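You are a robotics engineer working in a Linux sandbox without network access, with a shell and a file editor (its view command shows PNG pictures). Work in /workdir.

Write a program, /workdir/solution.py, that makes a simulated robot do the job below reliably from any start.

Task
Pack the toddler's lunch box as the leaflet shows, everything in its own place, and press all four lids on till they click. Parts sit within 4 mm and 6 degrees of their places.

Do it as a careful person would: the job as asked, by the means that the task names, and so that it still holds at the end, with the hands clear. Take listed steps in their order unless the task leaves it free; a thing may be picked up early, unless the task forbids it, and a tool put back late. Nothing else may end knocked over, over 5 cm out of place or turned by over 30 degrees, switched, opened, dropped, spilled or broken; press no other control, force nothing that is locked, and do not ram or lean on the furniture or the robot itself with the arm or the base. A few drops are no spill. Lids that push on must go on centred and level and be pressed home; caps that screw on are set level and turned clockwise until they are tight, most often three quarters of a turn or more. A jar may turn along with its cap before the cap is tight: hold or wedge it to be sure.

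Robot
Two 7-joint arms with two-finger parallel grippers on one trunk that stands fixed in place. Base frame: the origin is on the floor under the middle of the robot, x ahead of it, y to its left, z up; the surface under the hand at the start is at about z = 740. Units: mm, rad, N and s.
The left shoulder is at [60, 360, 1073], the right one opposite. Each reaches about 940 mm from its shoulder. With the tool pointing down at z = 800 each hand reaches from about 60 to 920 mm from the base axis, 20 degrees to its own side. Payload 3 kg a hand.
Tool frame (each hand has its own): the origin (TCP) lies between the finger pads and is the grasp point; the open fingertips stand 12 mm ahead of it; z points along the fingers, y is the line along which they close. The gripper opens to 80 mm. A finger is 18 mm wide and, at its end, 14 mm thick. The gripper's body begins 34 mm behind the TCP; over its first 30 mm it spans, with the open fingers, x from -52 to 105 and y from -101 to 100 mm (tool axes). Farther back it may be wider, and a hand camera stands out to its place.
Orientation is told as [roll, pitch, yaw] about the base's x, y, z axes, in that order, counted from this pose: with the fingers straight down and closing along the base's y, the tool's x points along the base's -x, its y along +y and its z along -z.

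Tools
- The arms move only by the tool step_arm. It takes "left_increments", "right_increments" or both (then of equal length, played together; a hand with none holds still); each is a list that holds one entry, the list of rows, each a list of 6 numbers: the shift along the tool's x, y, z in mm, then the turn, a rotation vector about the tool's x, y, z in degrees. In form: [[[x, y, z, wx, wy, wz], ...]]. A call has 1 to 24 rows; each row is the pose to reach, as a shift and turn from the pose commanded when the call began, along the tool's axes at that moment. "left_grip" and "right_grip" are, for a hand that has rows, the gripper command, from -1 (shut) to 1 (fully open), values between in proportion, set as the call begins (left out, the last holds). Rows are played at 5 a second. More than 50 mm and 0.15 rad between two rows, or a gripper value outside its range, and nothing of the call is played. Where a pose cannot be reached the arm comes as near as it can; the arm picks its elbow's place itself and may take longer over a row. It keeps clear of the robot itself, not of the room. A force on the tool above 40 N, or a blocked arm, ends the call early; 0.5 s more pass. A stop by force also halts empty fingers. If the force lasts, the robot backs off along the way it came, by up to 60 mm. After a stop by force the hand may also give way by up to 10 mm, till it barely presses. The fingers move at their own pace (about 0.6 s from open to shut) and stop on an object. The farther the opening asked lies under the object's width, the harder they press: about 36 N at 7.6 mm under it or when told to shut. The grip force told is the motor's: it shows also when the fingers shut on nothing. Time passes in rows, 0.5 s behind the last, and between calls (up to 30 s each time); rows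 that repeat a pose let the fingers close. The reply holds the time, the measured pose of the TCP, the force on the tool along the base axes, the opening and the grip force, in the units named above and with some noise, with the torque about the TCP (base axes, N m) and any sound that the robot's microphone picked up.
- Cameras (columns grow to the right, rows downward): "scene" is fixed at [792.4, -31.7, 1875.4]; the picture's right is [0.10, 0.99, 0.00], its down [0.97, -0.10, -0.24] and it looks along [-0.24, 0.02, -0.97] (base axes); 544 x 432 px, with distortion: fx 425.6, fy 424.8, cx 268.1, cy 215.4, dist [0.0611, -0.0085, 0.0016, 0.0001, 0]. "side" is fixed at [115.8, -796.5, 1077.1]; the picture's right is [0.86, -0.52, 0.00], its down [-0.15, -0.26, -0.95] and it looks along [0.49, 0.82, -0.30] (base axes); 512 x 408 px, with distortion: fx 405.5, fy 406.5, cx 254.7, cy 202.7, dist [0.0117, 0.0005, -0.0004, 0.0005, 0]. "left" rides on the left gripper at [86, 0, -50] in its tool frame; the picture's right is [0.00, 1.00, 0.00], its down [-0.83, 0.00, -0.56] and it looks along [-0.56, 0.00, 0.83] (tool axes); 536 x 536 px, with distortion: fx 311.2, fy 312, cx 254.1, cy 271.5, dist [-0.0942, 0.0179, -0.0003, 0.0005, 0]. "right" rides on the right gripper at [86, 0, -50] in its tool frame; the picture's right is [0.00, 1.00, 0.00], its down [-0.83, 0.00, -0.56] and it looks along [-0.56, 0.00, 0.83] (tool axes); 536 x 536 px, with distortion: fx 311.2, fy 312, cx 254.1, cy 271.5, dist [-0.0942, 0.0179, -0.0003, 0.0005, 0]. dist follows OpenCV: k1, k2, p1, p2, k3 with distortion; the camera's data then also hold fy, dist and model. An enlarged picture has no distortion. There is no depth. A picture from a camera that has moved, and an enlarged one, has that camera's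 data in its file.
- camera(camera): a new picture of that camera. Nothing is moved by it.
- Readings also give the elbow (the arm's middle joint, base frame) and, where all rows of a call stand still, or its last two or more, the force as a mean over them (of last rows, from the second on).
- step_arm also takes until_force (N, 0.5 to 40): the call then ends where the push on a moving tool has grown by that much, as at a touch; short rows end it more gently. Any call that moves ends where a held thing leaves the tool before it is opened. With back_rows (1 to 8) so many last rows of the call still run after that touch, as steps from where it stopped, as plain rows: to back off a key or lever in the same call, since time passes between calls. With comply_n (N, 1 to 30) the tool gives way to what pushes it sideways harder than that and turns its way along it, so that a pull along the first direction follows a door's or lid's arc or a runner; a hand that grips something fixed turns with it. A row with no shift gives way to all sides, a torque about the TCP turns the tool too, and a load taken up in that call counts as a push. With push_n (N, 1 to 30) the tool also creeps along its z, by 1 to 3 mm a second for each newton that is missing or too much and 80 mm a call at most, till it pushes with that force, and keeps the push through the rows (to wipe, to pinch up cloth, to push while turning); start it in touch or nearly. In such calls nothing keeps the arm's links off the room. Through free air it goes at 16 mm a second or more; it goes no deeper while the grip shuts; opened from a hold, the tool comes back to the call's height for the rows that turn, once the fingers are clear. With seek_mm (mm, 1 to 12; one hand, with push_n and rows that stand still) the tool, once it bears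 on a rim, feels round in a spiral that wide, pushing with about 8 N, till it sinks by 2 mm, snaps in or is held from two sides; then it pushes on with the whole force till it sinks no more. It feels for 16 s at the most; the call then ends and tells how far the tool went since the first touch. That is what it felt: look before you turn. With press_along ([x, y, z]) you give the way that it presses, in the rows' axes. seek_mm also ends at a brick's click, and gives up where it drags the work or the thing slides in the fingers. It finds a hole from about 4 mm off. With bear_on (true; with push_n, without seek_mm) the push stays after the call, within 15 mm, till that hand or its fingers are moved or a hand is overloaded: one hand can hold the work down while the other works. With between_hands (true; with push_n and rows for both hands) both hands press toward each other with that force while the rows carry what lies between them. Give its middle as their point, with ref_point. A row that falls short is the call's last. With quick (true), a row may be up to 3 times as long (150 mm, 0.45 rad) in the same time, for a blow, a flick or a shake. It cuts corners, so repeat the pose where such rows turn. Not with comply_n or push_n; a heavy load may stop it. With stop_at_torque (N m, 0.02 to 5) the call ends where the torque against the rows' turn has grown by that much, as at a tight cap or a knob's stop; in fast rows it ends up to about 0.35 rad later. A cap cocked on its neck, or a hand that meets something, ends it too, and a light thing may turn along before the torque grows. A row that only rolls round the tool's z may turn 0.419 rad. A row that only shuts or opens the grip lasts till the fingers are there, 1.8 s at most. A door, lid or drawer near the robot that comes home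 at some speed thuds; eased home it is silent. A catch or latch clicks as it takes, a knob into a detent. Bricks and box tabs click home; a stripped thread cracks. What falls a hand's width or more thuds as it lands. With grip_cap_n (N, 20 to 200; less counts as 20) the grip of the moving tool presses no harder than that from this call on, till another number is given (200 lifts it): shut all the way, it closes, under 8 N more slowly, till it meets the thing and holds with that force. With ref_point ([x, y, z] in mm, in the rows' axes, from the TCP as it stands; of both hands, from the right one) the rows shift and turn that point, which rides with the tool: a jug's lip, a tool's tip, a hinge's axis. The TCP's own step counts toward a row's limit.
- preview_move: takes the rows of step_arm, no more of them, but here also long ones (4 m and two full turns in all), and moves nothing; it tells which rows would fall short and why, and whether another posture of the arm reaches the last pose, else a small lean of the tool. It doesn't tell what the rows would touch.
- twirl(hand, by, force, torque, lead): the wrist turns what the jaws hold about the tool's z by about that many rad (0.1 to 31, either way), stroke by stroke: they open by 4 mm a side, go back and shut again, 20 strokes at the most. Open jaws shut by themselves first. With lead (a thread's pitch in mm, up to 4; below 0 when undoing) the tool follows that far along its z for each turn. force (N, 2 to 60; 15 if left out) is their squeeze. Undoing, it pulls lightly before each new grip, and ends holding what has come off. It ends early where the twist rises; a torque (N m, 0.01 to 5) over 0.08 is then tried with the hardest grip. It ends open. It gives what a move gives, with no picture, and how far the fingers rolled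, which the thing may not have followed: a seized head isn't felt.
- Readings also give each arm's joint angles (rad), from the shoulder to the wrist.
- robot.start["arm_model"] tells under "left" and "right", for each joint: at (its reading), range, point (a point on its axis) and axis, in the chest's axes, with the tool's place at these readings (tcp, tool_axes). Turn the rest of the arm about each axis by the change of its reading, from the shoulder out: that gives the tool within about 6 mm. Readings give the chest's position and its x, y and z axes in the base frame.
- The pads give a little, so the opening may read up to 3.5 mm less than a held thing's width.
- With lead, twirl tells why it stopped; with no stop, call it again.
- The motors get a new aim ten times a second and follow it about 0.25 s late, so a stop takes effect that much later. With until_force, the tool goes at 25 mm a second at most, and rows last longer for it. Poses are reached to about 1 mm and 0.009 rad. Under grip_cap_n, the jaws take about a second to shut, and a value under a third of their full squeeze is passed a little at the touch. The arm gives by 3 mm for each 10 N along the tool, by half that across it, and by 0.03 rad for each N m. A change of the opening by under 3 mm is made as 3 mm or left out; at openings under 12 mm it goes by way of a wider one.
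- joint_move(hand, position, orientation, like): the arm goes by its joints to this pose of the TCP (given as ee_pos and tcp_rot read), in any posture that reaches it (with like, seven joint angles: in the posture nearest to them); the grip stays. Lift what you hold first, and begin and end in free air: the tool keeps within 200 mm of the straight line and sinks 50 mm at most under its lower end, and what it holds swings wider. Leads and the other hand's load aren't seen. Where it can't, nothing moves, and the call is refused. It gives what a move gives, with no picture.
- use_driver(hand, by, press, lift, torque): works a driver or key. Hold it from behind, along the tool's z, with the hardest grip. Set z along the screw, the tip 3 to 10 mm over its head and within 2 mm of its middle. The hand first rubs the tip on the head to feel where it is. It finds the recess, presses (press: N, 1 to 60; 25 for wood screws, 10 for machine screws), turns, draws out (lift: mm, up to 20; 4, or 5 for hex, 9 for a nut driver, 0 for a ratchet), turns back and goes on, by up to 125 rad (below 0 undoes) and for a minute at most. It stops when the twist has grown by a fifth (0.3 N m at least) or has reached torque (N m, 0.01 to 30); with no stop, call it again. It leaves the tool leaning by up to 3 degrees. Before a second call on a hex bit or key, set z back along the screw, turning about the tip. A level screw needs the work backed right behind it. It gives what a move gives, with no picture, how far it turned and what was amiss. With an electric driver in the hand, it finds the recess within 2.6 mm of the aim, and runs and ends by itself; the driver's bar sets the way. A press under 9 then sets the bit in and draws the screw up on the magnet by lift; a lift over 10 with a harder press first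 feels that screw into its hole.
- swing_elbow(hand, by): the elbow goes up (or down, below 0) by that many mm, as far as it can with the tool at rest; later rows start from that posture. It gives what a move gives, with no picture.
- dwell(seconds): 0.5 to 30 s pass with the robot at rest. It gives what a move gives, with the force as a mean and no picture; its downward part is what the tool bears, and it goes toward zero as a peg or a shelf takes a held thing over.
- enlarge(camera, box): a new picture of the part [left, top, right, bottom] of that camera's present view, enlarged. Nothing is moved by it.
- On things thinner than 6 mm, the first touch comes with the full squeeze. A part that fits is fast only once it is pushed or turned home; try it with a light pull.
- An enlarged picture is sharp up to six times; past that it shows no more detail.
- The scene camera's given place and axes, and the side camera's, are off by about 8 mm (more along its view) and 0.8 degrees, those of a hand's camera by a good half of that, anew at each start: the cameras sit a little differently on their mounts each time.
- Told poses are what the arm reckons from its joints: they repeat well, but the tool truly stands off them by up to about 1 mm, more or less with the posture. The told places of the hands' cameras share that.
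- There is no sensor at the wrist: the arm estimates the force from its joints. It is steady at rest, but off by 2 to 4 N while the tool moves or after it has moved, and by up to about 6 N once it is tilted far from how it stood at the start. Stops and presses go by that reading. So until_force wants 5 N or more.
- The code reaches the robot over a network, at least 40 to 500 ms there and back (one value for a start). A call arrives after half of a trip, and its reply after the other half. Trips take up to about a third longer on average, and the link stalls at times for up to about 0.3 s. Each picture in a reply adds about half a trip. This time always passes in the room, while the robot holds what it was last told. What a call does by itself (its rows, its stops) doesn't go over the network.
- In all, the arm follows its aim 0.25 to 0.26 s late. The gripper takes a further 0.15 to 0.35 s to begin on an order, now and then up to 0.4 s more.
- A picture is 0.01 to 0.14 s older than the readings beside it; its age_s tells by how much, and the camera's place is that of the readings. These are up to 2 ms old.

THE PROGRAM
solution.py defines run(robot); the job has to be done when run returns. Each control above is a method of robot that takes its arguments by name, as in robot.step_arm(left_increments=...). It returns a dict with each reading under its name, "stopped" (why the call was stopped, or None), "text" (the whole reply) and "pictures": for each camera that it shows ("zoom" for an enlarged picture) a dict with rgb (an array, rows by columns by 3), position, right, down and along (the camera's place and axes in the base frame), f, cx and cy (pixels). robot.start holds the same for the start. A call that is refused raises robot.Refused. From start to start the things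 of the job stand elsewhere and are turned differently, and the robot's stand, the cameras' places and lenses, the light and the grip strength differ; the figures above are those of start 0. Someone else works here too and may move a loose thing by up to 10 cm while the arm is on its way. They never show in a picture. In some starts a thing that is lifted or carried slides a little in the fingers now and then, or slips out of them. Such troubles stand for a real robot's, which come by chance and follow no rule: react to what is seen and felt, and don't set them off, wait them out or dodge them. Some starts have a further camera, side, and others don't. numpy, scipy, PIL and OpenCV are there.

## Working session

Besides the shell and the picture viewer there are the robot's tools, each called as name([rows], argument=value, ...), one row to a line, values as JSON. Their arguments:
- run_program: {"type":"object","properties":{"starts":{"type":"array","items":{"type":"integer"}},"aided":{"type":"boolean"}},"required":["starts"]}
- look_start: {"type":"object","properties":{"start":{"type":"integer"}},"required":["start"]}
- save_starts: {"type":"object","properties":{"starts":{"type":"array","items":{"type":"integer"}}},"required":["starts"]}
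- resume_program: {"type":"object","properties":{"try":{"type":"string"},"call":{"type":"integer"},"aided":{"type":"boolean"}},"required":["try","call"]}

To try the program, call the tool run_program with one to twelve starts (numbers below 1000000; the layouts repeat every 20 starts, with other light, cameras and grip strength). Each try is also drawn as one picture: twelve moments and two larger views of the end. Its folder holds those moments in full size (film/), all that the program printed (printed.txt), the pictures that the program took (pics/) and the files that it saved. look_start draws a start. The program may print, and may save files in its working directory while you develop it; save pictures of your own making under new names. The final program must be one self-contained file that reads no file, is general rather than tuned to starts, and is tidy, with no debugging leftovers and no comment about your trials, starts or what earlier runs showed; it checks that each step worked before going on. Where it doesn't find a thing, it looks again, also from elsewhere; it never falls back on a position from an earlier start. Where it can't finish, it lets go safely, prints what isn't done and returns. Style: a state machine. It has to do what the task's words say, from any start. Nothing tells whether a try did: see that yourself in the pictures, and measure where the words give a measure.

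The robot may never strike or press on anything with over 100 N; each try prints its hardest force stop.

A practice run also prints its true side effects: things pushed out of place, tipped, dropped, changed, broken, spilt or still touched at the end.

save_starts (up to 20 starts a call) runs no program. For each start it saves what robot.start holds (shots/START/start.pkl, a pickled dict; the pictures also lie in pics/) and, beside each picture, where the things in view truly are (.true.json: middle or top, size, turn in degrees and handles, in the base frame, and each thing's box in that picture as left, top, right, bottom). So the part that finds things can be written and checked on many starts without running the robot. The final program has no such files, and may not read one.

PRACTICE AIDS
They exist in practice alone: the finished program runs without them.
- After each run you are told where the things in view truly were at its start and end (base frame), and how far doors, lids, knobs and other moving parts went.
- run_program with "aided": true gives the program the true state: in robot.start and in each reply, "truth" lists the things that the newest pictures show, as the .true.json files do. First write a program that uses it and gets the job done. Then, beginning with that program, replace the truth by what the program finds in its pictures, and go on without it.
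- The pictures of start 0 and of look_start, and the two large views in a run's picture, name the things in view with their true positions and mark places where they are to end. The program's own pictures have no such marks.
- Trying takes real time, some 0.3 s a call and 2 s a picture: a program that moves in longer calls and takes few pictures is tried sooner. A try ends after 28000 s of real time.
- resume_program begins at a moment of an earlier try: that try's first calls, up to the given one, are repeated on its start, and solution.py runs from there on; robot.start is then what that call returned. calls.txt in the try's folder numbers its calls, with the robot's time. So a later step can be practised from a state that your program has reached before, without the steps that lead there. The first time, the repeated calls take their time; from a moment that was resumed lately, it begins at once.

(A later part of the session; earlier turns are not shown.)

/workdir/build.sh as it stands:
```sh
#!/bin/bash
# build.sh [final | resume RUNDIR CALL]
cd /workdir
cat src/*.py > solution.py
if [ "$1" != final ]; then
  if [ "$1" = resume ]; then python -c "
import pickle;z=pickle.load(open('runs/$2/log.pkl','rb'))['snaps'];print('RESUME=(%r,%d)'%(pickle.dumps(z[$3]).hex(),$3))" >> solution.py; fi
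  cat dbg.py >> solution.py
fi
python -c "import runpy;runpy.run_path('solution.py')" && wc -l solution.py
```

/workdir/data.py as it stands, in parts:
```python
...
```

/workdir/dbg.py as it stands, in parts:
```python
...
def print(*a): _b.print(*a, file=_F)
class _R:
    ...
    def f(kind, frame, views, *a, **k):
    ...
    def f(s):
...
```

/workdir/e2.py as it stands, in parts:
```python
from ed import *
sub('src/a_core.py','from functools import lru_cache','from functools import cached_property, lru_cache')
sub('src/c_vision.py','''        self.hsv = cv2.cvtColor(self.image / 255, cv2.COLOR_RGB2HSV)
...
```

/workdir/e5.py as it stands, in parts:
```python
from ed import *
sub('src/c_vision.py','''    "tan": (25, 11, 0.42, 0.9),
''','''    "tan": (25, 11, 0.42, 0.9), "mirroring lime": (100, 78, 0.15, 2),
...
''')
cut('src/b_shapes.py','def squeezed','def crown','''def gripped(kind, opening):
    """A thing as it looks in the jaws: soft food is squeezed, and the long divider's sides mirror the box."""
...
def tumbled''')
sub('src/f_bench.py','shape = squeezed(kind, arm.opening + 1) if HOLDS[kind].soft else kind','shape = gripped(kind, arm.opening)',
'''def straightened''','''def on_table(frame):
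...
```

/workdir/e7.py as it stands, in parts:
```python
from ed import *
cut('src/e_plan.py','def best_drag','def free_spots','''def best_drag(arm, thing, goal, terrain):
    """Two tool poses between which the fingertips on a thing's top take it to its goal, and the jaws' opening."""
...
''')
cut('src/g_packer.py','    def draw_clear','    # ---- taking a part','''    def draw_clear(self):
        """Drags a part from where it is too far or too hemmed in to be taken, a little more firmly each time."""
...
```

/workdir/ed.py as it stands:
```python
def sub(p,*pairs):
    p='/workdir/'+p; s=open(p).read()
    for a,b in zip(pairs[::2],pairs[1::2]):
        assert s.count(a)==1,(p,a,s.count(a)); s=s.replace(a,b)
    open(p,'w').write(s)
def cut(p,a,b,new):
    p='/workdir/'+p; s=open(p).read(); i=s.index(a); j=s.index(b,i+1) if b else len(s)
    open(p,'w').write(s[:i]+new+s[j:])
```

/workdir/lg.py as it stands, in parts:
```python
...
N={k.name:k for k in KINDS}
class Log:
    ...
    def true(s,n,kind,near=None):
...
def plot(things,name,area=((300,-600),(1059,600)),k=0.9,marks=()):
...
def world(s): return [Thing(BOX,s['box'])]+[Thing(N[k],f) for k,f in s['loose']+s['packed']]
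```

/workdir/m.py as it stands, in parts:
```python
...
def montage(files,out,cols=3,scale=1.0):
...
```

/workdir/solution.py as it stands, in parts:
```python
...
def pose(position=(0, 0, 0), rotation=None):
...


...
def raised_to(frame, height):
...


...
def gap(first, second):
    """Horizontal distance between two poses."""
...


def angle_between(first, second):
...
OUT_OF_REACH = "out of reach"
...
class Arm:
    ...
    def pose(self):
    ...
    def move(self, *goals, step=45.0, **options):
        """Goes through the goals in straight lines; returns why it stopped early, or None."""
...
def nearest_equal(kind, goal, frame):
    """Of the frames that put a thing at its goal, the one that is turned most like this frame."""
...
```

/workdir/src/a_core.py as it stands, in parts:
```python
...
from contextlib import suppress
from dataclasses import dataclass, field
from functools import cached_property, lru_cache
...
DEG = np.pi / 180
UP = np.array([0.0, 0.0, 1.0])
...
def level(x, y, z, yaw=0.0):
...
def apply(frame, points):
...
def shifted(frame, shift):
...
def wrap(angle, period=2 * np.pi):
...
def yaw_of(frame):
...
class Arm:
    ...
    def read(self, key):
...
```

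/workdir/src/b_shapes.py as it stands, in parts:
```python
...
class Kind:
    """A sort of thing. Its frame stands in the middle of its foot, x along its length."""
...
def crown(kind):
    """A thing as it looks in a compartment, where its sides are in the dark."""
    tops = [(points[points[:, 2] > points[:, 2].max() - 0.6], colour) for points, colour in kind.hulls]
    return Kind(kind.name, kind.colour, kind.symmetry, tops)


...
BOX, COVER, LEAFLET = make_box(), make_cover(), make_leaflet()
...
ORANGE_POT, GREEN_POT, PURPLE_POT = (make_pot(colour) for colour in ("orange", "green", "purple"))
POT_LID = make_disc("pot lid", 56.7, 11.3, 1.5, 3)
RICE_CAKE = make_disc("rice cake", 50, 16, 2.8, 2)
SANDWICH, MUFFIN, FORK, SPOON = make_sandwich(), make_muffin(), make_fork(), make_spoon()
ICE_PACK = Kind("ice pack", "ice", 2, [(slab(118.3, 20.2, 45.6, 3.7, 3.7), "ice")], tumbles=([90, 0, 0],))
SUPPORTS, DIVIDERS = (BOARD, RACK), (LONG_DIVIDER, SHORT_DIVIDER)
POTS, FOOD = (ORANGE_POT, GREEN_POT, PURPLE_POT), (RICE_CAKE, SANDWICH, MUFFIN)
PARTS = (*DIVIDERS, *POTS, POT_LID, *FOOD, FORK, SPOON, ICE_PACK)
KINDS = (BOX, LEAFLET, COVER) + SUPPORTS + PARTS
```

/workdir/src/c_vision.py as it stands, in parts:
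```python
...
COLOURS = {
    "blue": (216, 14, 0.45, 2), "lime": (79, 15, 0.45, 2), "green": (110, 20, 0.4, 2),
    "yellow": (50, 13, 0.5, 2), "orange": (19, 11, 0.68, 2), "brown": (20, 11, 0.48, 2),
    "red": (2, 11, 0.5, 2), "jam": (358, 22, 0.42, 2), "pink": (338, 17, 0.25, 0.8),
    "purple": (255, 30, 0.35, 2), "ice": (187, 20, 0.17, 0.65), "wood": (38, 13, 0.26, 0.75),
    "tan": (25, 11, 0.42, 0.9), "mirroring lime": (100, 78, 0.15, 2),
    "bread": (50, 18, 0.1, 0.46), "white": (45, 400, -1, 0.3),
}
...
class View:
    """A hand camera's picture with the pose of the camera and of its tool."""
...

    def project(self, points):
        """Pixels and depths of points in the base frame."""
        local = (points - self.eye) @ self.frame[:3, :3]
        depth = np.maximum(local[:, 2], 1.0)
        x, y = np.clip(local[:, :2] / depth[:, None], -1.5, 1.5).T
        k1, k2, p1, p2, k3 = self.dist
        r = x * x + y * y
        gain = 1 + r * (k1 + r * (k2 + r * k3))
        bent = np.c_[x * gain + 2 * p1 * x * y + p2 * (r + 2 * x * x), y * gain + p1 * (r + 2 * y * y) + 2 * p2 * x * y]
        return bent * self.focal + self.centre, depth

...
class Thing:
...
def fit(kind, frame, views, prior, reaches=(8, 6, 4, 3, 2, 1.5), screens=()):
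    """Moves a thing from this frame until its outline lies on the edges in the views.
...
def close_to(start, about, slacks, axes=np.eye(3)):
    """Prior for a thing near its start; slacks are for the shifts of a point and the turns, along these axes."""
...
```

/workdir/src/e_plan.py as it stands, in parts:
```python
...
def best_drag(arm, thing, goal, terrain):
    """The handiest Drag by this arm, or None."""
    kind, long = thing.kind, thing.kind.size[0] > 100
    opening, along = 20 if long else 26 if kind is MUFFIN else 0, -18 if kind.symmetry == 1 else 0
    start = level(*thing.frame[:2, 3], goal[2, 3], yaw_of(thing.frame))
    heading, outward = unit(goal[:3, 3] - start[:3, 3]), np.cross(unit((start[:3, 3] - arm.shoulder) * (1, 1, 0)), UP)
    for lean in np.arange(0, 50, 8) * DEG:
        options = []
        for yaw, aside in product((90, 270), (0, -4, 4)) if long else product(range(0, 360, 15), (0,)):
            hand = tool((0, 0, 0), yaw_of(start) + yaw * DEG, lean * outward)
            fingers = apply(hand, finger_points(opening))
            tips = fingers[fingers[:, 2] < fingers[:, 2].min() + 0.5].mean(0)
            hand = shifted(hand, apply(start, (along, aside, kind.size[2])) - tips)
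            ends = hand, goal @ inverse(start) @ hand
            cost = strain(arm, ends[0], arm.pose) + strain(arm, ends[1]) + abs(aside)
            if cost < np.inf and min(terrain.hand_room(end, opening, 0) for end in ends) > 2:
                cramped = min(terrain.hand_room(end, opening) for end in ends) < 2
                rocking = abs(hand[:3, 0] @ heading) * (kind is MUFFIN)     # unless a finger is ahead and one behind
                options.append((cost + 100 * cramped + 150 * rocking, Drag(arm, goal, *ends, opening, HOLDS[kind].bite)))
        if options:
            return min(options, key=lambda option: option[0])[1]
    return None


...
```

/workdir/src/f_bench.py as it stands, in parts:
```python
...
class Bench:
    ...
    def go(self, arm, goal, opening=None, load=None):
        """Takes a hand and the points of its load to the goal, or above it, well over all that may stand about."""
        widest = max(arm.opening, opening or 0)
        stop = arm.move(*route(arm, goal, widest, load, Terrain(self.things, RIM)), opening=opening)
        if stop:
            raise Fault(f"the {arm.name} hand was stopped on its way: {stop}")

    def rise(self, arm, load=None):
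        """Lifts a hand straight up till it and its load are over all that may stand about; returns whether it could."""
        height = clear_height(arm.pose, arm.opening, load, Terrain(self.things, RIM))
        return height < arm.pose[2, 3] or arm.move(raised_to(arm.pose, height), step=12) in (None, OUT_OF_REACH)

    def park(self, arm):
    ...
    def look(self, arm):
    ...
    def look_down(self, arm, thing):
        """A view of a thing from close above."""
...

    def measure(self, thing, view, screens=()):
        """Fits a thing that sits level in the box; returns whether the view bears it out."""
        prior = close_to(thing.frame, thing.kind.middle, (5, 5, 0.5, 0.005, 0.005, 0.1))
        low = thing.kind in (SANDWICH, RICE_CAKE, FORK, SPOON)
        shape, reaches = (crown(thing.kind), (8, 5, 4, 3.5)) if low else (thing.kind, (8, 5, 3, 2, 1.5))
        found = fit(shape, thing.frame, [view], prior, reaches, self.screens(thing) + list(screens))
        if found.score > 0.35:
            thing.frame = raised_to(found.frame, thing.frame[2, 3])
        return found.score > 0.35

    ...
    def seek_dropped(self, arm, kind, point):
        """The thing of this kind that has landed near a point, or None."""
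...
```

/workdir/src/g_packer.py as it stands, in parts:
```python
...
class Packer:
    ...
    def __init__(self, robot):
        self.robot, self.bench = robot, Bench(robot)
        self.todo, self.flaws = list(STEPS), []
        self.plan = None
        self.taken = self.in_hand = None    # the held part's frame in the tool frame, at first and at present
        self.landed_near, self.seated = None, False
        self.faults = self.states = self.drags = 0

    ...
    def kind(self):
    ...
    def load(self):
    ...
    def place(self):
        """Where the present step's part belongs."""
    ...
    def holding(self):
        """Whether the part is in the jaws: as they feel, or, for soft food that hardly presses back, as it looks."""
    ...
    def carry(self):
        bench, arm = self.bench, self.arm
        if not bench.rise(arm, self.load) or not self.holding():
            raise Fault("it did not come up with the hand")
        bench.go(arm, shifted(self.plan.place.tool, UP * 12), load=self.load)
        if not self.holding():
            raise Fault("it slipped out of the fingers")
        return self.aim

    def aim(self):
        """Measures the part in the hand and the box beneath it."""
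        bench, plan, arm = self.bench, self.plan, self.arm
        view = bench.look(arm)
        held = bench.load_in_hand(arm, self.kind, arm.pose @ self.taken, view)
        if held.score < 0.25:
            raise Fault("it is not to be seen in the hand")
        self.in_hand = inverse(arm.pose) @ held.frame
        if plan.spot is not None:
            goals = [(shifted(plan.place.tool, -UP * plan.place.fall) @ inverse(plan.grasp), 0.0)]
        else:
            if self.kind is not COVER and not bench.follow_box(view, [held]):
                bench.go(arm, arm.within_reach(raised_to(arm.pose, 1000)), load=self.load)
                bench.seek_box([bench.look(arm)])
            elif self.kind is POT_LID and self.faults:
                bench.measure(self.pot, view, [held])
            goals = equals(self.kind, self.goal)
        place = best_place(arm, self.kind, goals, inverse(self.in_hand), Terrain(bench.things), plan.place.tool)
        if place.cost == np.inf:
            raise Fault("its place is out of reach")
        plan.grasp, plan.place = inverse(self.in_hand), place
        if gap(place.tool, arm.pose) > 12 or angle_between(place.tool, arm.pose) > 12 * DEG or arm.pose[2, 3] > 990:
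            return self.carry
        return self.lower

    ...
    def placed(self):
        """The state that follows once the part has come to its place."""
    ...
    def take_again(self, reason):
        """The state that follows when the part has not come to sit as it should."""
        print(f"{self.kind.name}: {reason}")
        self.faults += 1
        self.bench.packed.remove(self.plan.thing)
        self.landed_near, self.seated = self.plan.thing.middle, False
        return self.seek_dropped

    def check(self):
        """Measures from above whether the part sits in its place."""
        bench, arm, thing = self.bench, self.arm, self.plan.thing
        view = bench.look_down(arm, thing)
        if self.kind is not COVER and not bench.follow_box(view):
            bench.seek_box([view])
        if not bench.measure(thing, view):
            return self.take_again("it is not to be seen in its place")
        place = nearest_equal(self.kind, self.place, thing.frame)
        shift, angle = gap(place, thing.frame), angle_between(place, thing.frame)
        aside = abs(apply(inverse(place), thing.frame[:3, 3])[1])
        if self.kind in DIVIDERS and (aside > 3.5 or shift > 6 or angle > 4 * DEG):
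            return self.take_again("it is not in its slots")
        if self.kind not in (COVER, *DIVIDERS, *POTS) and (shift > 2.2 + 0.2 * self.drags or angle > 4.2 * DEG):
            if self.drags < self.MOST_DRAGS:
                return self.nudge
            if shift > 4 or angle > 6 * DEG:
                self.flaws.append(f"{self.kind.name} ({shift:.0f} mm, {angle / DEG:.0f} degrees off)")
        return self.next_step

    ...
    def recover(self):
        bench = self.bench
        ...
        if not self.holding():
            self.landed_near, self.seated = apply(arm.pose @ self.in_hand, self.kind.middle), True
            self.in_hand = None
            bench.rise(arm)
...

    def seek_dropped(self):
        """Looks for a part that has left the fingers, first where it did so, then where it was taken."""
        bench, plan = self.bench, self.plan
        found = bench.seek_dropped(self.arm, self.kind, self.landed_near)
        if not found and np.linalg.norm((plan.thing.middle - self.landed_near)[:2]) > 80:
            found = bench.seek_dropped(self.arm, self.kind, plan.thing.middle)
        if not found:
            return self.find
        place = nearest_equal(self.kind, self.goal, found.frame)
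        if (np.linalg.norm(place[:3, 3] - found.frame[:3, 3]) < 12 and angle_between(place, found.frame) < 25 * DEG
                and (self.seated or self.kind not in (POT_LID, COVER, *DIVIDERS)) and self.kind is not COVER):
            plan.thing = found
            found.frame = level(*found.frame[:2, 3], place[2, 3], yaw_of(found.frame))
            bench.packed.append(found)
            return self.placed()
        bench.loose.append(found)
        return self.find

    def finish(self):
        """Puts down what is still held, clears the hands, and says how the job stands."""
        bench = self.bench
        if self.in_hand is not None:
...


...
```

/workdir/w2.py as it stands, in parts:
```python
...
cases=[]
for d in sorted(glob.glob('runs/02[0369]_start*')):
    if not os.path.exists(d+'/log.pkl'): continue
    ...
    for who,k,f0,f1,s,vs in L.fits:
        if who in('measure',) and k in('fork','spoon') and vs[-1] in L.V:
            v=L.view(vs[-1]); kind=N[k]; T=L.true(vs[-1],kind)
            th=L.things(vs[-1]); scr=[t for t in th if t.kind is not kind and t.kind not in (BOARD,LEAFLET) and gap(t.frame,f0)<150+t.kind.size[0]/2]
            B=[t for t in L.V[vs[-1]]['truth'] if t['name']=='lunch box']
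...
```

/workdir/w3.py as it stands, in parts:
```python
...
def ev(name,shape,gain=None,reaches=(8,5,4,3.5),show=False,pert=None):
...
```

View /workdir/a.png

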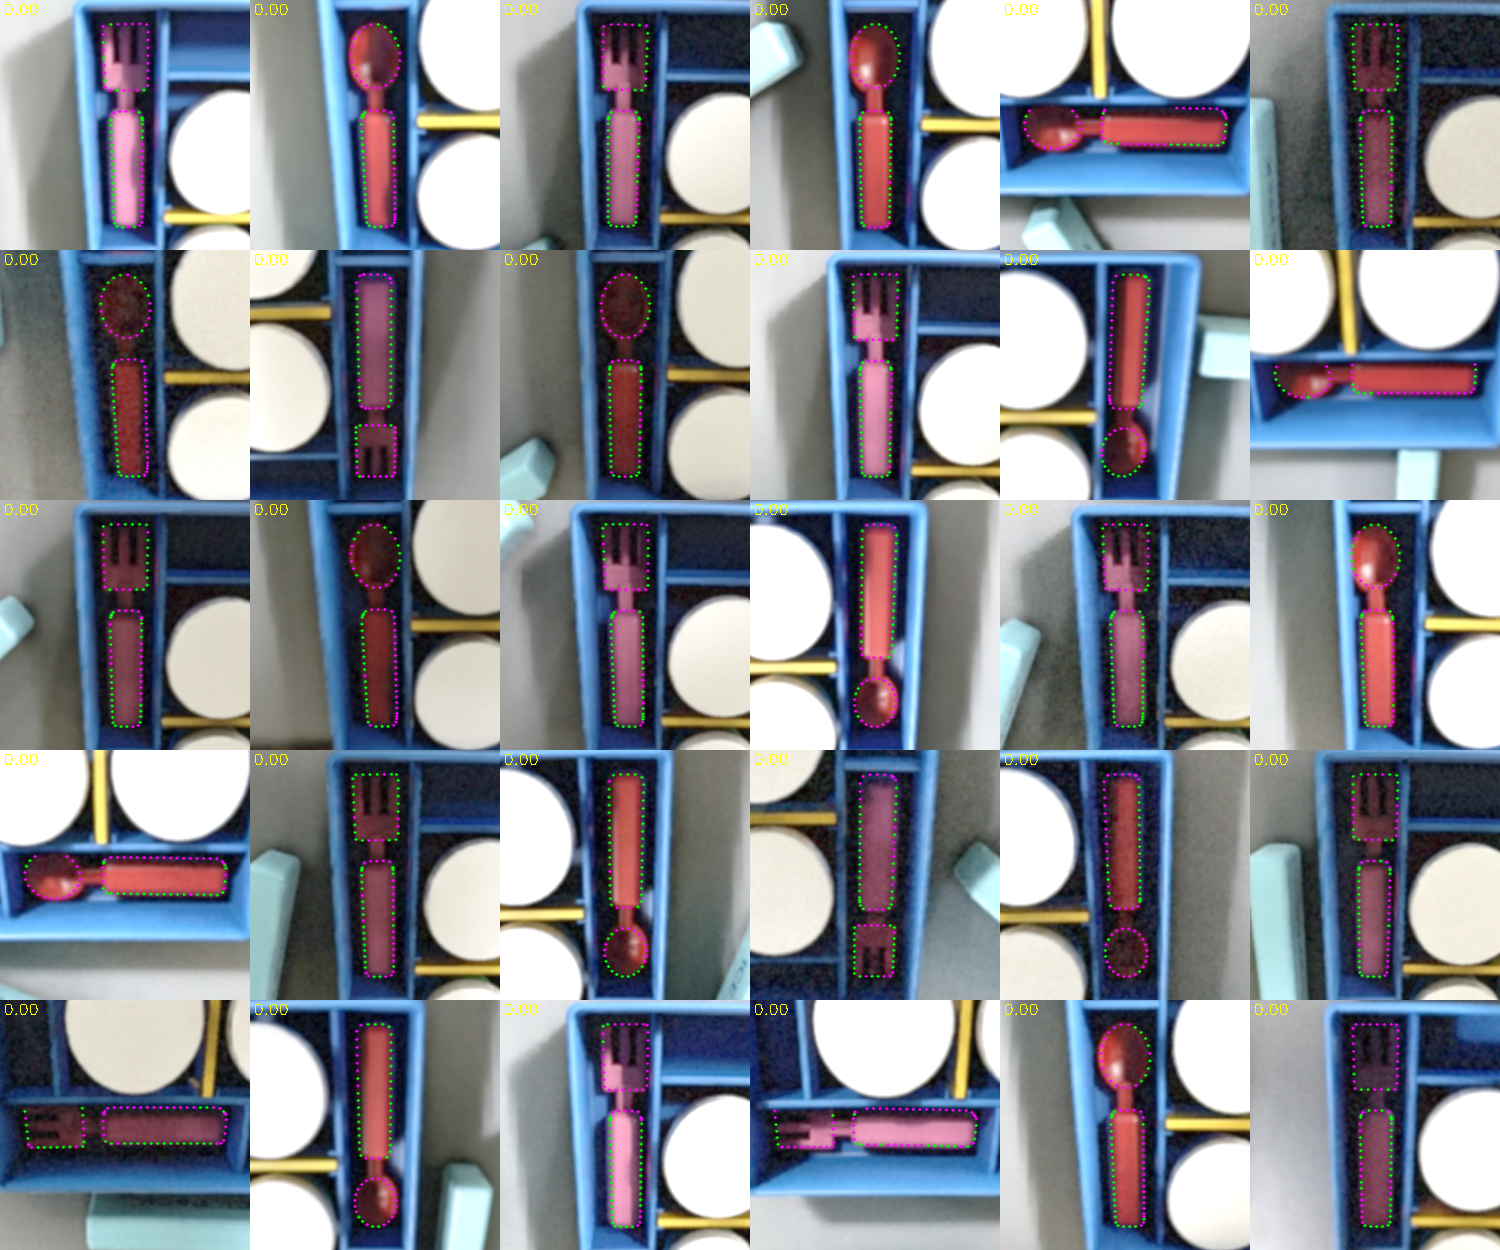

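```bash
cd /workdir; cat > w5.py <<'E'
from w3 import *
COLOURS['pink']=(338,30,0.15,2); COLOURS['red']=(0,30,.2,2)
def top(kind,depth): return Kind(kind.name,kind.colour,1,[(p[p[:,2]>p[:,2].max()-depth],c) for p,c in kind.hulls])
for g in (1,.75,.6,.5):
  for dp in (.6,2,4):
    ev('g%.2f d%.1f'%(g,dp),lambda k:top(k,dp),lambda i:255*(i/255)**g)
print()
for g,dp in ((1,.6),(.75,2),(.6,2),(.6,4),(.5,4)):
  for p in (level(3,3,0,.04),level(-3,-3,0,-.04)):
    ev('g%.2f d%.1f'%(g,dp),lambda k:top(k,dp),lambda i:255*(i/255)**g,pert=p)
E
python w5.py
```

```text
g1.00 d0.6             score min [0.31, 0.43, 0.44] med 0.62 n50 | F mean[0.1 0.3 0.1] max[1.4 1.2 1.1] | S mean[-0.4  0.5  0.1] max[2.1 1.1 1.1]
g1.00 d2.0             score min [0.39, 0.5, 0.51] med 0.64 n50 | F mean[ 0.2 -0.   0.3] max[1.5 1.1 2. ] | S mean[-0.  -0.   0.8] max[1.4 1.  1.4]
g1.00 d4.0             score min [0.35, 0.43, 0.45] med 0.59 n50 | F mean[ 0.1 -0.   0.3] max[1.9 1.5 2.7] | S mean[-0.  -0.2  1.1] max[1.3 1.3 1.6]
g0.75 d0.6             score min [0.21, 0.31, 0.33] med 0.56 n50 | F mean[-0.1  0.4 -0. ] max[1.2 1.2 1.2] | S mean[-0.3  0.6  0.2] max[2.4 1.4 1.2]
g0.75 d2.0             score min [0.48, 0.49, 0.51] med 0.73 n50 | F mean[0.1 0.  0.3] max[1.4 0.8 1.1] | S mean[0.3 0.2 0.4] max[1.4 1.  1.8]
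g0.75 d4.0             score min [0.5, 0.5, 0.5] med 0.69 n50 | F mean[0.  0.1 0.4] max[1.6 0.8 1.1] | S mean[0.4 0.1 0.7] max[1.4 1.1 1.3]
g0.60 d0.6             score min [0.24, 0.28, 0.3] med 0.50 n50 | F mean[-0.3  0.6 -0.1] max[1.1 1.6 3.1] | S mean[-0.2  0.6  0.2] max[2.6 1.7 1.5]
g0.60 d2.0             score min [0.48, 0.57, 0.57] med 0.71 n50 | F mean[-0.1  0.1  0.4] max[1.5 0.9 1.3] | S mean[0.5 0.2 0.3] max[1.4 1.1 1. ]
g0.60 d4.0             score min [0.48, 0.49, 0.56] med 0.73 n50 | F mean[-0.   0.1  0.4] max[1.7 1.1 1.3] | S mean[0.6 0.2 0.3] max[1.7 1.2 1. ]
g0.50 d0.6             score min [0.26, 0.29, 0.29] med 0.46 n50 | F mean[-0.4  0.9 -0.2] max[1.3 2.  3.4] | S mean[-0.   0.6  0.2] max[2.8 1.9 2.3]
g0.50 d2.0             score min [0.46, 0.46, 0.47] med 0.66 n50 | F mean[-0.1  0.1  0.4] max[1.6 1.  2. ] | S mean[0.7 0.1 0. ] max[1.7 1.  1.4]
g0.50 d4.0             score min [0.53, 0.53, 0.54] med 0.71 n50 | F mean[-0.1  0.1  0.4] max[2.1 1.2 1.4] | S mean[0.7 0.1 0.1] max[1.8 1.2 1. ]

g1.00 d0.6             score min [0.29, 0.44, 0.45] med 0.62 n50 | F mean[0.1 0.3 0.1] max[1.5 1.2 1.1] | S mean[-0.3  0.5  0.1] max[2.  1.1 1.2]
g1.00 d0.6             score min [0.34, 0.43, 0.44] med 0.61 n50 | F mean[0.  0.3 0.1] max[1.3 1.2 1.2] | S mean[-0.4  0.5  0. ] max[2.1 1.1 1.1]
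g0.75 d2.0             score min [0.48, 0.51, 0.53] med 0.73 n50 | F mean[0.1 0.1 0.4] max[1.5 0.8 1.1] | S mean[0.3 0.2 0.5] max[1.3 1.  1.1]
g0.75 d2.0             score min [0.5, 0.51, 0.51] med 0.72 n50 | F mean[0.  0.  0.3] max[1.3 0.8 1.1] | S mean[0.3 0.2 0.4] max[1.4 1.  2. ]
g0.60 d2.0             score min [0.48, 0.56, 0.57] med 0.72 n50 | F mean[-0.   0.1  0.4] max[1.5 0.9 1.3] | S mean[0.6 0.1 0.3] max[1.4 1.1 1. ]
g0.60 d2.0             score min [0.51, 0.57, 0.58] med 0.72 n50 | F mean[-0.1  0.1  0.3] max[1.4 0.8 1.3] | S mean[0.5 0.1 0.2] max[1.4 1.1 0.9]
g0.60 d4.0             score min [0.46, 0.52, 0.55] med 0.72 n50 | F mean[0.  0.1 0.4] max[1.8 1.1 1.3] | S mean[0.7 0.2 0.4] max[1.7 1.2 1.1]
g0.60 d4.0             score min [0.48, 0.51, 0.54] med 0.72 n50 | F mean[-0.1  0.1  0.3] max[1.6 1.1 1.3] | S mean[0.6 0.2 0.3] max[1.5 1.2 1. ]
g0.50 d4.0             score min [0.52, 0.55, 0.55] med 0.71 n50 | F mean[-0.   0.1  0.4] max[2.2 1.2 1.4] | S mean[0.8 0.1 0.1] max[1.8 1.1 1. ]
g0.50 d4.0             score min [0.51, 0.52, 0.52] med 0.71 n50 | F mean[-0.1  0.   0.3] max[1.7 1.2 2.5] | S mean[0.7 0.1 0. ] max[1.8 1.2 1. ]
```

```bash
cd /workdir; python st.py 023 026 029; python - <<'E'
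s=open('w2.py').read()
s=s.replace("k in('fork','spoon')","k in('sandwich','rice cake','muffin','ice pack','orange pot','green pot','purple pot')").replace("cut.pkl","cut2.pkl").replace("T=L.true(vs[-1],kind)","T=L.true(vs[-1],kind); T=sorted(T,key=lambda t:np.linalg.norm(apply(f0,kind.middle)-t['centre']))[:1]").replace("t.kind is not kind and","np.linalg.norm(t.frame[:3,3]-f0[:3,3])>9 and").replace("if who in('measure',) and","if who in('measure',) and vs[-1] in L.V and L.V[vs[-1]]['state']=='check' and").replace("02[0369]","02[369]")
open('w6.py','w').write(s)
E
python w6.py; cat > w7.py <<'E'
from lg import *
cases=pickle.load(open('cut2.pkl','rb'))
def top(kind,depth): return Kind(kind.name,kind.colour,kind.symmetry,[(p[p[:,2]>p[:,2].max()-depth],c) for p,c in kind.hulls]) if depth else kind
def ev(names,dp,g,reaches,pert=level(2,-2,0,.03)):
    E=[];S=[]
    for d,k,f0,s,va,scr,T,B,bf in cases:
        if k not in names: continue
        kind=N[k]; v=View(*va); v.image=(255*(v.image/255)**g).astype(np.float32); f0=f0@pert
        prior=close_to(f0,kind.middle,(5,5,.5,.005,.005,.1)); sc=[Thing(N[a],f) for a,f in scr]
        r=fit(top(kind,dp),f0,[v],prior,reaches,sc); S.append(r.score)
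        if T and B and abs(apply(f0,kind.middle)[2]-T[0]['centre'][2])<5:
            e=apply(r.frame,kind.middle)-T[0]['centre']-(apply(bf,BOX.middle)-B[0]['centre'])
            E.append([np.linalg.norm(e[:2]),abs(wrap(yaw_of(r.frame)-T[0]['yaw']*DEG,np.pi/2))/DEG*bool(kind.symmetry)])
    E=np.array(E); print('%-10s d%.1f g%.2f score min %s med %.2f n%d'%(names[0],dp,g,np.sort(S)[:3].round(2).tolist(),np.median(S),len(E)),'err med %.1f top'%np.median(E[:,0]),np.sort(E[:,0])[-3:],'yaw %.1f'%E[:,1].max())
for n in ('sandwich','rice cake'):
    for dp,g in ((.6,1),(.6,.6),(2,1),(2,.6)): ev([n],dp,g,(8,5,4,3.5))
for n in (['muffin'],['ice pack'],['orange pot','green pot','purple pot']):
    for dp,g in ((0,1),(0,.6)): ev(n,dp,g,(8,5,3,2,1.5))
E
python w7.py
```

```text
long divider   n 19 score min 0.72 med 0.99 | off med 0.7 max 1.3 | true med 0.6 top [1.1 1.1 1.1] yaw max 0.0 | hand min 0.68 med 0.87
short divider  n 38 score min 0.57 med 0.95 | off med 0.5 max 4.6 | true med 0.9 top [1.4 1.4 1.5] yaw max 1.0 | hand min 0.84 med 0.96
pot            n 57 score min 0.61 med 0.85 | off med 0.6 max 5.6 | true med 0.8 top [1.8 1.9 5. ] yaw max 0.0 | hand min 0.77 med 0.88
pot lid        n 70 score min 0.93 med 0.99 | off med 1.3 max 7.8 | true med 1.6 top [3.  3.5 7.7] yaw max 0.0 | hand min 0.65 med 0.88
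muffin         n 22 score min 0.58 med 0.76 | off med 0.9 max 3.7 | true med 1.1 top [2.9 3.  3.8] yaw max 0.0 | hand min 0.63 med 0.91
rice cake      n 40 score min 0.54 med 0.81 | off med 0.9 max 2.7 | true med 1.0 top [2.9 2.9 2.9] yaw max 0.0 | hand min 0.59 med 0.75
sandwich       n 36 score min 0.77 med 0.97 | off med 0.6 max 1.4 | true med 0.7 top [1.6 1.9 1.9] yaw max 1.0 | hand min 0.73 med 0.83
fork           n 19 score min 0.26 med 0.56 | off med 0.5 max 3.0 | true med 1.3 top [2.5 3.5 4.5] yaw max 1.0 | hand min 0.65 med 0.75
spoon          n 19 score min 0.48 med 0.63 | off med 1.3 max 4.2 | true med 1.4 top [2.5 3.6 3.7] yaw max 1.0 | hand min 0.71 med 0.85
ice pack       n 23 score min 0.53 med 0.85 | off med 1.2 max 2.9 | true med 1.0 top [3.  3.1 3.4] yaw max 1.0 | hand min 0.50 med 0.83
box lid        n 16 score min 1.00 med 1.00 | off med 3.1 max 5.5 | true med nan top [0. 0. 0.] yaw max nan | hand min 0.71 med 0.95
sandwich   d0.6 g1.00 score min [0.77, 0.85, 0.87] med 0.97 n36 err med 0.5 top [1.2 1.2 1.4] yaw 0.9
sandwich   d0.6 g0.60 score min [0.31, 0.35, 0.37] med 0.82 n36 err med 0.6 top [1.3 1.4 1.7] yaw 0.8
sandwich   d2.0 g1.00 score min [0.62, 0.7, 0.8] med 0.99 n36 err med 0.7 top [1.2 1.2 1.3] yaw 1.1
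sandwich   d2.0 g0.60 score min [0.91, 0.93, 0.94] med 1.00 n36 err med 0.6 top [1.1 1.1 1.2] yaw 1.1
rice cake  d0.6 g1.00 score min [0.51, 0.58, 0.58] med 0.81 n40 err med 0.6 top [1.4 1.6 1.8] yaw 0.0
rice cake  d0.6 g0.60 score min [0.32, 0.34, 0.36] med 0.59 n40 err med 1.0 top [1.7 2.1 2.9] yaw 0.0
rice cake  d2.0 g1.00 score min [0.74, 0.77, 0.77] med 0.88 n40 err med 0.5 top [1.3 1.3 1.5] yaw 0.0
rice cake  d2.0 g0.60 score min [0.77, 0.83, 0.86] med 0.94 n40 err med 0.5 top [1.3 1.5 1.5] yaw 0.0
muffin     d0.0 g1.00 score min [0.58, 0.63, 0.64] med 0.77 n22 err med 0.5 top [1.1 1.3 1.3] yaw 0.0
muffin     d0.0 g0.60 score min [0.47, 0.68, 0.69] med 0.84 n22 err med 0.7 top [1.2 1.2 1.2] yaw 0.0
ice pack   d0.0 g1.00 score min [0.54, 0.69, 0.69] med 0.87 n23 err med 0.7 top [2.2 2.3 2.8] yaw 1.5
ice pack   d0.0 g0.60 score min [0.36, 0.44, 0.47] med 0.69 n23 err med 0.8 top [1.4 1.6 1.7] yaw 2.0
orange pot d0.0 g1.00 score min [0.6, 0.62, 0.64] med 0.85 n57 err med 0.6 top [1.2 1.2 1.4] yaw 0.0
orange pot d0.0 g0.60 score min [0.27, 0.37, 0.38] med 0.55 n57 err med 1.0 top [5.1 5.3 5.6] yaw 0.0
```

```bash
cd /workdir; sed -i '/^for n in (.sandwich/,$d' w7.py; cat >> w7.py <<'E'
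if __name__=='__main__':
  for dp,g in ((0,1),(2,1),(2,.6),(2,.75),(4,.6)): ev(['ice pack'],dp,g,(8,5,4,3.5)); ev(['ice pack'],dp,g,(8,5,3,2,1.5))
E
python w7.py; cat > w8.py <<'E'
from w3 import *
def top(kind,depth): return Kind(kind.name,kind.colour,1,[(p[p[:,2]>p[:,2].max()-depth],c) for p,c in kind.hulls])
ev('own',lambda k:top(k,2),lambda i:255*(i/255)**.6,pert=level(3,3,0,.04))
COLOURS['pink']=COLOURS['red']=(350,42,0.15,2)
ev('reddish',lambda k:top(k,2),lambda i:255*(i/255)**.6,pert=level(3,3,0,.04))
E
python w8.py
```

```text
ice pack   d0.0 g1.00 score min [0.5, 0.61, 0.66] med 0.87 n23 err med 0.7 top [1.9 2.1 2.3] yaw 1.4
ice pack   d0.0 g1.00 score min [0.54, 0.69, 0.69] med 0.87 n23 err med 0.7 top [2.2 2.3 2.8] yaw 1.5
ice pack   d2.0 g1.00 score min [0.56, 0.56, 0.57] med 0.70 n23 err med 1.1 top [1.7 1.7 2. ] yaw 1.4
ice pack   d2.0 g1.00 score min [0.52, 0.56, 0.57] med 0.70 n23 err med 0.9 top [1.6 2.  2. ] yaw 1.4
ice pack   d2.0 g0.60 score min [0.28, 0.31, 0.35] med 0.58 n23 err med 1.0 top [1.8 2.  2.2] yaw 3.5
ice pack   d2.0 g0.60 score min [0.32, 0.35, 0.38] med 0.54 n23 err med 0.7 top [2.2 2.5 3.4] yaw 4.6
ice pack   d2.0 g0.75 score min [0.34, 0.46, 0.54] med 0.66 n23 err med 0.8 top [1.7 1.7 3. ] yaw 3.4
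ice pack   d2.0 g0.75 score min [0.35, 0.5, 0.53] med 0.65 n23 err med 0.8 top [1.8 2.1 3.4] yaw 4.0
ice pack   d4.0 g0.60 score min [0.39, 0.42, 0.44] med 0.62 n23 err med 0.8 top [1.4 1.6 1.7] yaw 1.6
ice pack   d4.0 g0.60 score min [0.35, 0.45, 0.47] med 0.61 n23 err med 0.7 top [1.5 1.6 1.7] yaw 2.0
own                    score min [0.4, 0.43, 0.45] med 0.68 n50 | F mean[0.  0.1 0.3] max[1.5 0.9 1.3] | S mean[0.6 0.4 0.6] max[2.  3.2 1.7]
reddish                score min [0.51, 0.56, 0.57] med 0.71 n50 | F mean[-0.   0.1  0.4] max[1.5 0.9 1.3] | S mean[0.6 0.1 0.3] max[1.3 1.1 0.9]
```

```bash
cd /workdir; python - <<'E'
from ed import *
sub('src/b_shapes.py','''    tops = [(points[points[:, 2] > points[:, 2].max() - 0.6], colour) for points, colour in kind.hulls]
    return Kind(kind.name, kind.colour, kind.symmetry, tops)''','''    colour = "reddish" if kind in (FORK, SPOON) else kind.colour
    tops = [(points[points[:, 2] > points[:, 2].max() - 2], colour) for points, _ in kind.hulls]
    return Kind(kind.name, colour, kind.symmetry, tops)''')
sub('src/c_vision.py','''"mirroring lime": (100, 78, 0.15, 2),
''','''"mirroring lime": (100, 78, 0.15, 2), "reddish": (350, 42, 0.15, 2),
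''','''    def project(self, points):''','''    def brightened(self):
        """The same view with its shadows lifted."""
        view = copy(self)
        view.image, view.maps = 255 * (self.image / 255) ** 0.6, {}
        return view

    def project(self, points):''')
sub('src/a_core.py','from dataclasses','from copy import copy\nfrom dataclasses')
cut('src/f_bench.py','    def measure(self','        if found.score > 0.35:','''    def measure(self, thing, view):
        """Fits a thing that sits level in the box; returns whether the view bears it out."""
        prior, screens = close_to(thing.frame, thing.kind.middle, (5, 5, 0.5, 0.005, 0.005, 0.1)), self.screens(thing)
        if thing.kind in (SANDWICH, RICE_CAKE, FORK, SPOON):
            found = fit(crown(thing.kind), thing.frame, [view.brightened()], prior, (8, 5, 4, 3.5), screens)
        else:
            found = fit(thing.kind, thing.frame, [view], prior, (8, 5, 3, 2, 1.5), screens)
''')
sub('src/g_packer.py','''            elif self.kind is POT_LID and self.faults:
                bench.measure(self.pot, view, [held])
''','','''        bench.go(arm, shifted(self.plan.place.tool, UP * 12), load=self.load)
''','''        if self.kind is POT_LID and self.faults and self.plan.spot is None:     # its pot may have been shifted
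            bench.go(arm, shifted(self.plan.place.tool, UP * 120), load=self.load)
            bench.measure(self.pot, bench.look(arm))
        bench.go(arm, shifted(self.plan.place.tool, UP * 12), load=self.load)
''','''        if self.kind not in (COVER, *DIVIDERS, *POTS) and (shift''','''        if self.kind not in (COVER, *DIVIDERS) and (shift''')
sub('src/e_plan.py','''26 if kind is MUFFIN else 0''','''28 if kind in (MUFFIN, *POTS) else 0''')
E
cat > w9.py <<'E'
from lg import *
L=Log('029_start82'); print(sorted(L.snaps))
s=L.snaps[289] if 289 in L.snaps else None
for n in (289,307,325):
    print(n,[(k,f[:3,3]) for k,f in L.snaps[n]['loose'] if k in('rice cake','leaflet')])
W=world(L.snaps[307]); plot(W,'b.png',k=.7)
v=L.view(288); im=cv2.imread('b.png'); montage([im,v.raw[:,:,::-1]],'a.png',2)
E
python w9.py
```

```text
[32, 55, 77, 98, 117, 135, 153, 176, 199, 222, 242, 261, 280, 286, 289, 307, 325, 344, 363, 382, 400, 420, 438]
289 [('leaflet', array([ 884.4, -100.9,  738.2]))]
307 [('leaflet', array([ 884.4, -100.9,  738.2]))]
325 [('leaflet', array([ 884.4, -100.9,  738.2]))]
```

View /workdir/a.png

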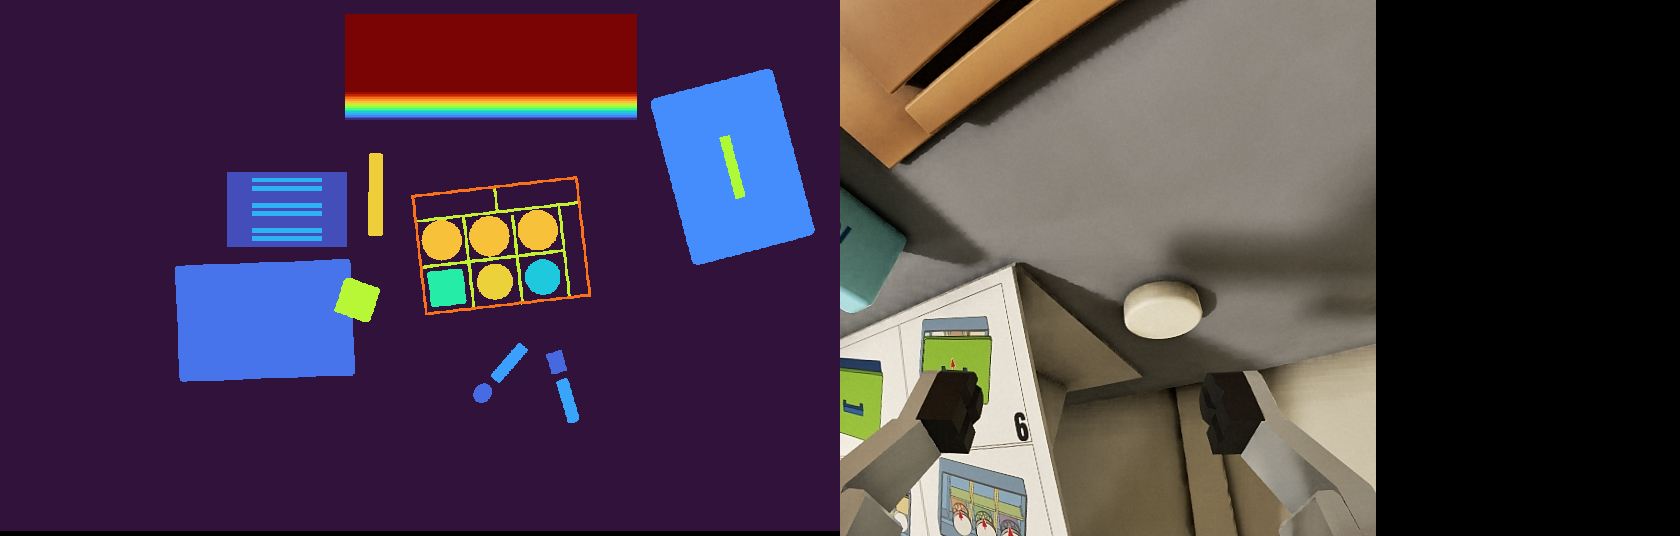

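```bash
cd /workdir; cat > w10.py <<'E'
import glob,pickle,numpy as np,os
np.set_printoptions(precision=0,suppress=True)
seen=set()
for d in sorted(glob.glob('runs/0*_start*')):
    st=int(d.split('start')[1])
    if st in seen or not os.path.exists(d+'/log.pkl'): continue
    try: z=pickle.load(open(d+'/log.pkl','rb'))
    except Exception as e: continue
    V=z['views']
    if not V or V[0].get('state')!='find_box': continue
    out=[]
    for a,b in zip(V,V[1:]):
        pass
    last={}
    for v in V:
        for t in v['truth']:
            k=t.get('id',t['name']); c=np.array(t['centre'])
            L=last.setdefault(k,[])
            if v.get('state') in('approach','close_in') and L and v['kind'] and v['kind'].split()[-1] in t['name']:
                dd=[np.linalg.norm(c-p) for p in L]; p=L[int(np.argmin(dd))]
                if 30<min(dd)<105 and abs(c[2]-p[2])<12 and v.get('in_hand') is None: out.append('%s %s d%s'%(t['name'],p[:2],(c-p)[:2]))
            if not any(np.linalg.norm(c-p)<1 for p in L): L.append(c)
    if len(V)>60: seen.add(st); print(d[5:],out)
E
python w10.py
```

```text
012_start40 []
015_start41 []
015_start43 []
015_start44 ['rice cake [596. 237.] d[ 6. 96.]']
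015_start46 ['green snack pot [ 645. -339.] d[19. 49.]']
015_start47 []
020_start42 []
020_start49 []
020_start50 []
020_start51 []
020_start52 []
020_start53 []
020_start54 []
020_start55 ['chunky spoon [444. -16.] d[ -6. -87.]']
020_start56 []
020_start57 []
020_start58 []
020_start59 []
023_start60 []
023_start63 ['chunky spoon [482. -19.] d[  7. -76.]']
023_start64 []
026_start62 []
026_start70 []
026_start74 []
026_start76 []
026_start77 []
026_start81 []
026_start85 ['mini muffin [598. 520.] d[ 63. -30.]']
029_start66 ['chunky spoon [529. 155.] d[  1. -96.]']
029_start67 []
029_start68 ['green snack pot [ 450. -339.] d[ -5. -57.]']
029_start69 ['purple snack pot [ 601. -426.] d[84. 23.]']
029_start72 []
029_start82 ['rice cake [873. 170.] d[90.  0.]']
029_start90 []
029_start93 []
```

```bash
cd /workdir; grep -B6 "SEEK" runs/0{15,20,23,26,29}*/dbg.txt | grep -E "dbg.txt-[a-z]" | sed 's/runs.//; s/.dbg.txt-/ /' | cut -c1-120; echo; grep -h -B1 -E "^[a-z ]+: it (did not come up|slipped)" runs/0{20,23,26,29}*/dbg.txt | grep "#.*F\[" | cut -c1-120
```

```text
023_start58 ice pack: it has not gone down into its place
023_start60 green pot: it did not come up with the hand
023_start60 green pot: it did not come up with the hand
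026_start77 orange pot: it did not come up with the hand
026_start77 purple pot: it did not come up with the hand
026_start77 purple pot: it slipped out of the fingers
026_start77 pot lid: the right hand was stopped on its way: stopped in row 8 (right hand): the held thing left the tool;
029_start66 orange pot: it did not come up with the hand
029_start68 pot lid: it did not click
029_start69 pot lid: it did not come up with the hand
029_start72 orange pot: it did not come up with the hand
029_start93 fork: it is not to be seen in its place

     #126 r [ 500.6 -125.5  821.3] F[0.2 0.7 0.4] w40.6/0.1 row 4 (right hand): the held thing left the tool; the comman
     #144 r [ 508.4 -127.9  844.3] F[ 1.4 -0.1 -0.4] w40.3/0.1 row 7 (right hand): the held thing left the tool; the com
     #108 r [ 548.4 -247.6  832.5] F[-0.4  0.4  0.7] w39.9/0.1 row 5 (right hand): the held thing left the tool; the com
     #162 r [ 534.  -343.6  845.3] F[-0.4  0.   0. ] w41.7/1.5 row 7 (right hand): the held thing left the tool; the com
     #385 r [457.  140.7 771.8] F[-0.8  0.8  0.6] w45.3/1.4 row 1 (right hand): the held thing left the tool; the comman
     #108 r [ 715.7 -123.7  844.9] F[ 2.8 -0.4  0.7] w40.5/0.1 row 7 (right hand): the held thing left the tool; the com
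     #361 l [583.2 519.5 766.6] F[-0.4 -0.8 -2.3] w45.3/1.8 row 1 (left hand): the held thing left the tool; the command
     #170 r [ 480.2 -295.8  810. ] F[-0.6  1.2 -1.7] w48.8/0.0 row 5 (right hand): the held thing left the tool; the com
     #108 r [778.2 -97.9 831.6] F[ 1.2  0.8 -0.2] w41.5/0.0 row 5 (right hand): the held thing left the tool; the comman
     #233 l [862.1 364.8 779.5] F[-1.1 -0.3 -2.1] w45.2/1.0 row 1 (left hand): the held thing left the tool; the command
     #239 l [865.4 206.6 778.6] F[0.  1.8 1.3] w45.2/1.5 row 1 (left hand): the held thing left the tool; the commanded 
```

```bash
cd /workdir; python - <<'E'
from ed import *
sub('src/b_shapes.py','''POTS, FOOD = (ORANGE_POT, GREEN_POT, PURPLE_POT), (RICE_CAKE, SANDWICH, MUFFIN)
PARTS = (*DIVIDERS, *POTS, POT_LID, *FOOD, FORK, SPOON, ICE_PACK)''','''POTS, FOOD, CUTLERY = (ORANGE_POT, GREEN_POT, PURPLE_POT), (RICE_CAKE, SANDWICH, MUFFIN), (FORK, SPOON)
PARTS = (*DIVIDERS, *POTS, POT_LID, *FOOD, *CUTLERY, ICE_PACK)''','kind in (FORK, SPOON) else','kind in CUTLERY else')
sub('src/f_bench.py','(SANDWICH, RICE_CAKE, FORK, SPOON)','(SANDWICH, RICE_CAKE, *CUTLERY)',
'''all that may stand about; returns whether it could."""''','''all that may stand about."""''',
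'''        return height < arm.pose[2, 3] or arm.move(raised_to(arm.pose, height), step=12) in (None, OUT_OF_REACH)
''','''        if height > arm.pose[2, 3]:
            arm.move(raised_to(arm.pose, height), step=12)
''')
sub('src/g_packer.py','''        if not bench.rise(arm, self.load) or not self.holding():''','''        bench.rise(arm, self.load)
        if not self.holding():''',
'''        self.landed_near, self.seated = None, False
''','''        self.last_seen = None               # the middle of a part that has to be looked for
        self.ill_seated = False             # whether that part has to be lifted and set anew
''',
'''        self.landed_near, self.seated = self.plan.thing.middle, False
''','''        self.last_seen, self.ill_seated = self.plan.thing.middle, self.kind in (POT_LID, *DIVIDERS)
''','''            self.landed_near, self.seated = apply(arm.pose @ self.in_hand, self.kind.middle), True
''','''            self.last_seen, self.ill_seated = apply(arm.pose @ self.in_hand, self.kind.middle), False
''')
cut('src/g_packer.py','    def seek_dropped(self):','    def finish','''    def seek_dropped(self):
        """Looks for a part that has left the fingers, first where it did so, then where it was taken."""
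        bench, plan, arm = self.bench, self.plan, self.arm
        found = Thing(self.kind, self.goal, perched=True)
        if not (self.kind in CUTLERY and gap(pose(self.last_seen), self.goal) < 25
                and bench.measure(found, bench.look_down(arm, found))):
            found = bench.seek_dropped(arm, self.kind, self.last_seen)
        if not found and gap(pose(self.last_seen), plan.thing.frame) > 80:
            found = bench.seek_dropped(arm, self.kind, plan.thing.middle)
        if not found:
            return self.find
        place = nearest_equal(self.kind, self.goal, found.frame)
        if (self.ill_seated or self.kind is COVER or np.linalg.norm(place[:3, 3] - found.frame[:3, 3]) > 12
                or angle_between(place, found.frame) > 25 * DEG):
            bench.loose.append(found)
            return self.find
        plan.thing, found.frame = found, level(*found.frame[:2, 3], place[2, 3], yaw_of(found.frame))
        bench.packed.append(found)
        return self.placed()

''')
E
./build.sh resume 029_start68 99; cat >> solution.py <<'E'
HOOK='''
P.todo=P.todo[:4]
'''
E
```

```text
1965 solution.py
```

resume_program(try="029_start68", call=99, aided=true)

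```text
start 68: the program ran to its end; ended at 424 s after 96 calls; force stops 0; side effects: none; picture: runs/030_start68/film.png
truly, at the start (base frame, mm): lunch box middle [524.0, 64.0, 768.0], turned -87.0 degrees; long divider middle [635.0, 296.0, 764.0], turned -89.0 degrees; short divider middle [563.0, 295.0, 764.0], turned -89.0 degrees; short divider middle [599.0, 296.0, 764.0], turned -89.0 degrees; purple snack pot middle [448.0, -260.0, 759.0], turned -93.0 degrees; green snack pot middle [450.0, -339.0, 759.0], turned -14.0 degrees; orange snack pot middle [462.0, -127.0, 759.0], turned -80.0 degrees; sandwich square middle [396.0, 476.0, 760.0], turned -170.0 degrees; rice cake middle [803.0, 373.0, 748.0], turned -135.0 degrees; sandwich square middle [426.0, 372.0, 761.0], turned -147.0 degrees; rice cake middle [583.0, 519.0, 748.0], turned -2.0 degrees; mini muffin middle [327.0, 277.0, 760.0], turned 101.0 degrees; ice pack middle [663.0, 54.0, 763.0], turned -103.0 degrees; chunky spoon middle [364.0, 117.0, 748.0], turned 88.0 degrees; chunky fork middle [317.0, -16.0, 748.0], turned -85.0 degrees; snack pot lid middle [346.0, -143.0, 745.0], turned -100.0 degrees
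truly, at the end (base frame, mm): lunch box middle [527.0, 63.0, 768.0], turned -87.0 degrees; long divider middle [509.0, 77.0, 762.0], turned -87.0 degrees; short divider middle [507.0, 111.0, 762.0], turned 3.0 degrees; short divider middle [511.0, 42.0, 762.0], turned 4.0 degrees; purple snack pot middle [538.0, 148.0, 763.0], turned -59.0 degrees; green snack pot middle [542.0, 79.0, 763.0], turned 38.0 degrees; orange snack pot middle [546.0, 9.0, 763.0], turned -76.0 degrees; sandwich square middle [396.0, 476.0, 760.0], turned -170.0 degrees; rice cake middle [803.0, 373.0, 748.0], turned -135.0 degrees; sandwich square middle [426.0, 372.0, 761.0], turned -147.0 degrees; rice cake middle [583.0, 519.0, 748.0], turned -2.0 degrees; mini muffin middle [327.0, 277.0, 760.0], turned 101.0 degrees; ice pack middle [663.0, 54.0, 763.0], turned -103.0 degrees; chunky spoon middle [364.0, 117.0, 748.0], turned 88.0 degrees; chunky fork middle [317.0, -16.0, 748.0], turned -85.0 degrees; snack pot lid middle [547.0, 9.0, 782.0], turned -70.0 degrees
```

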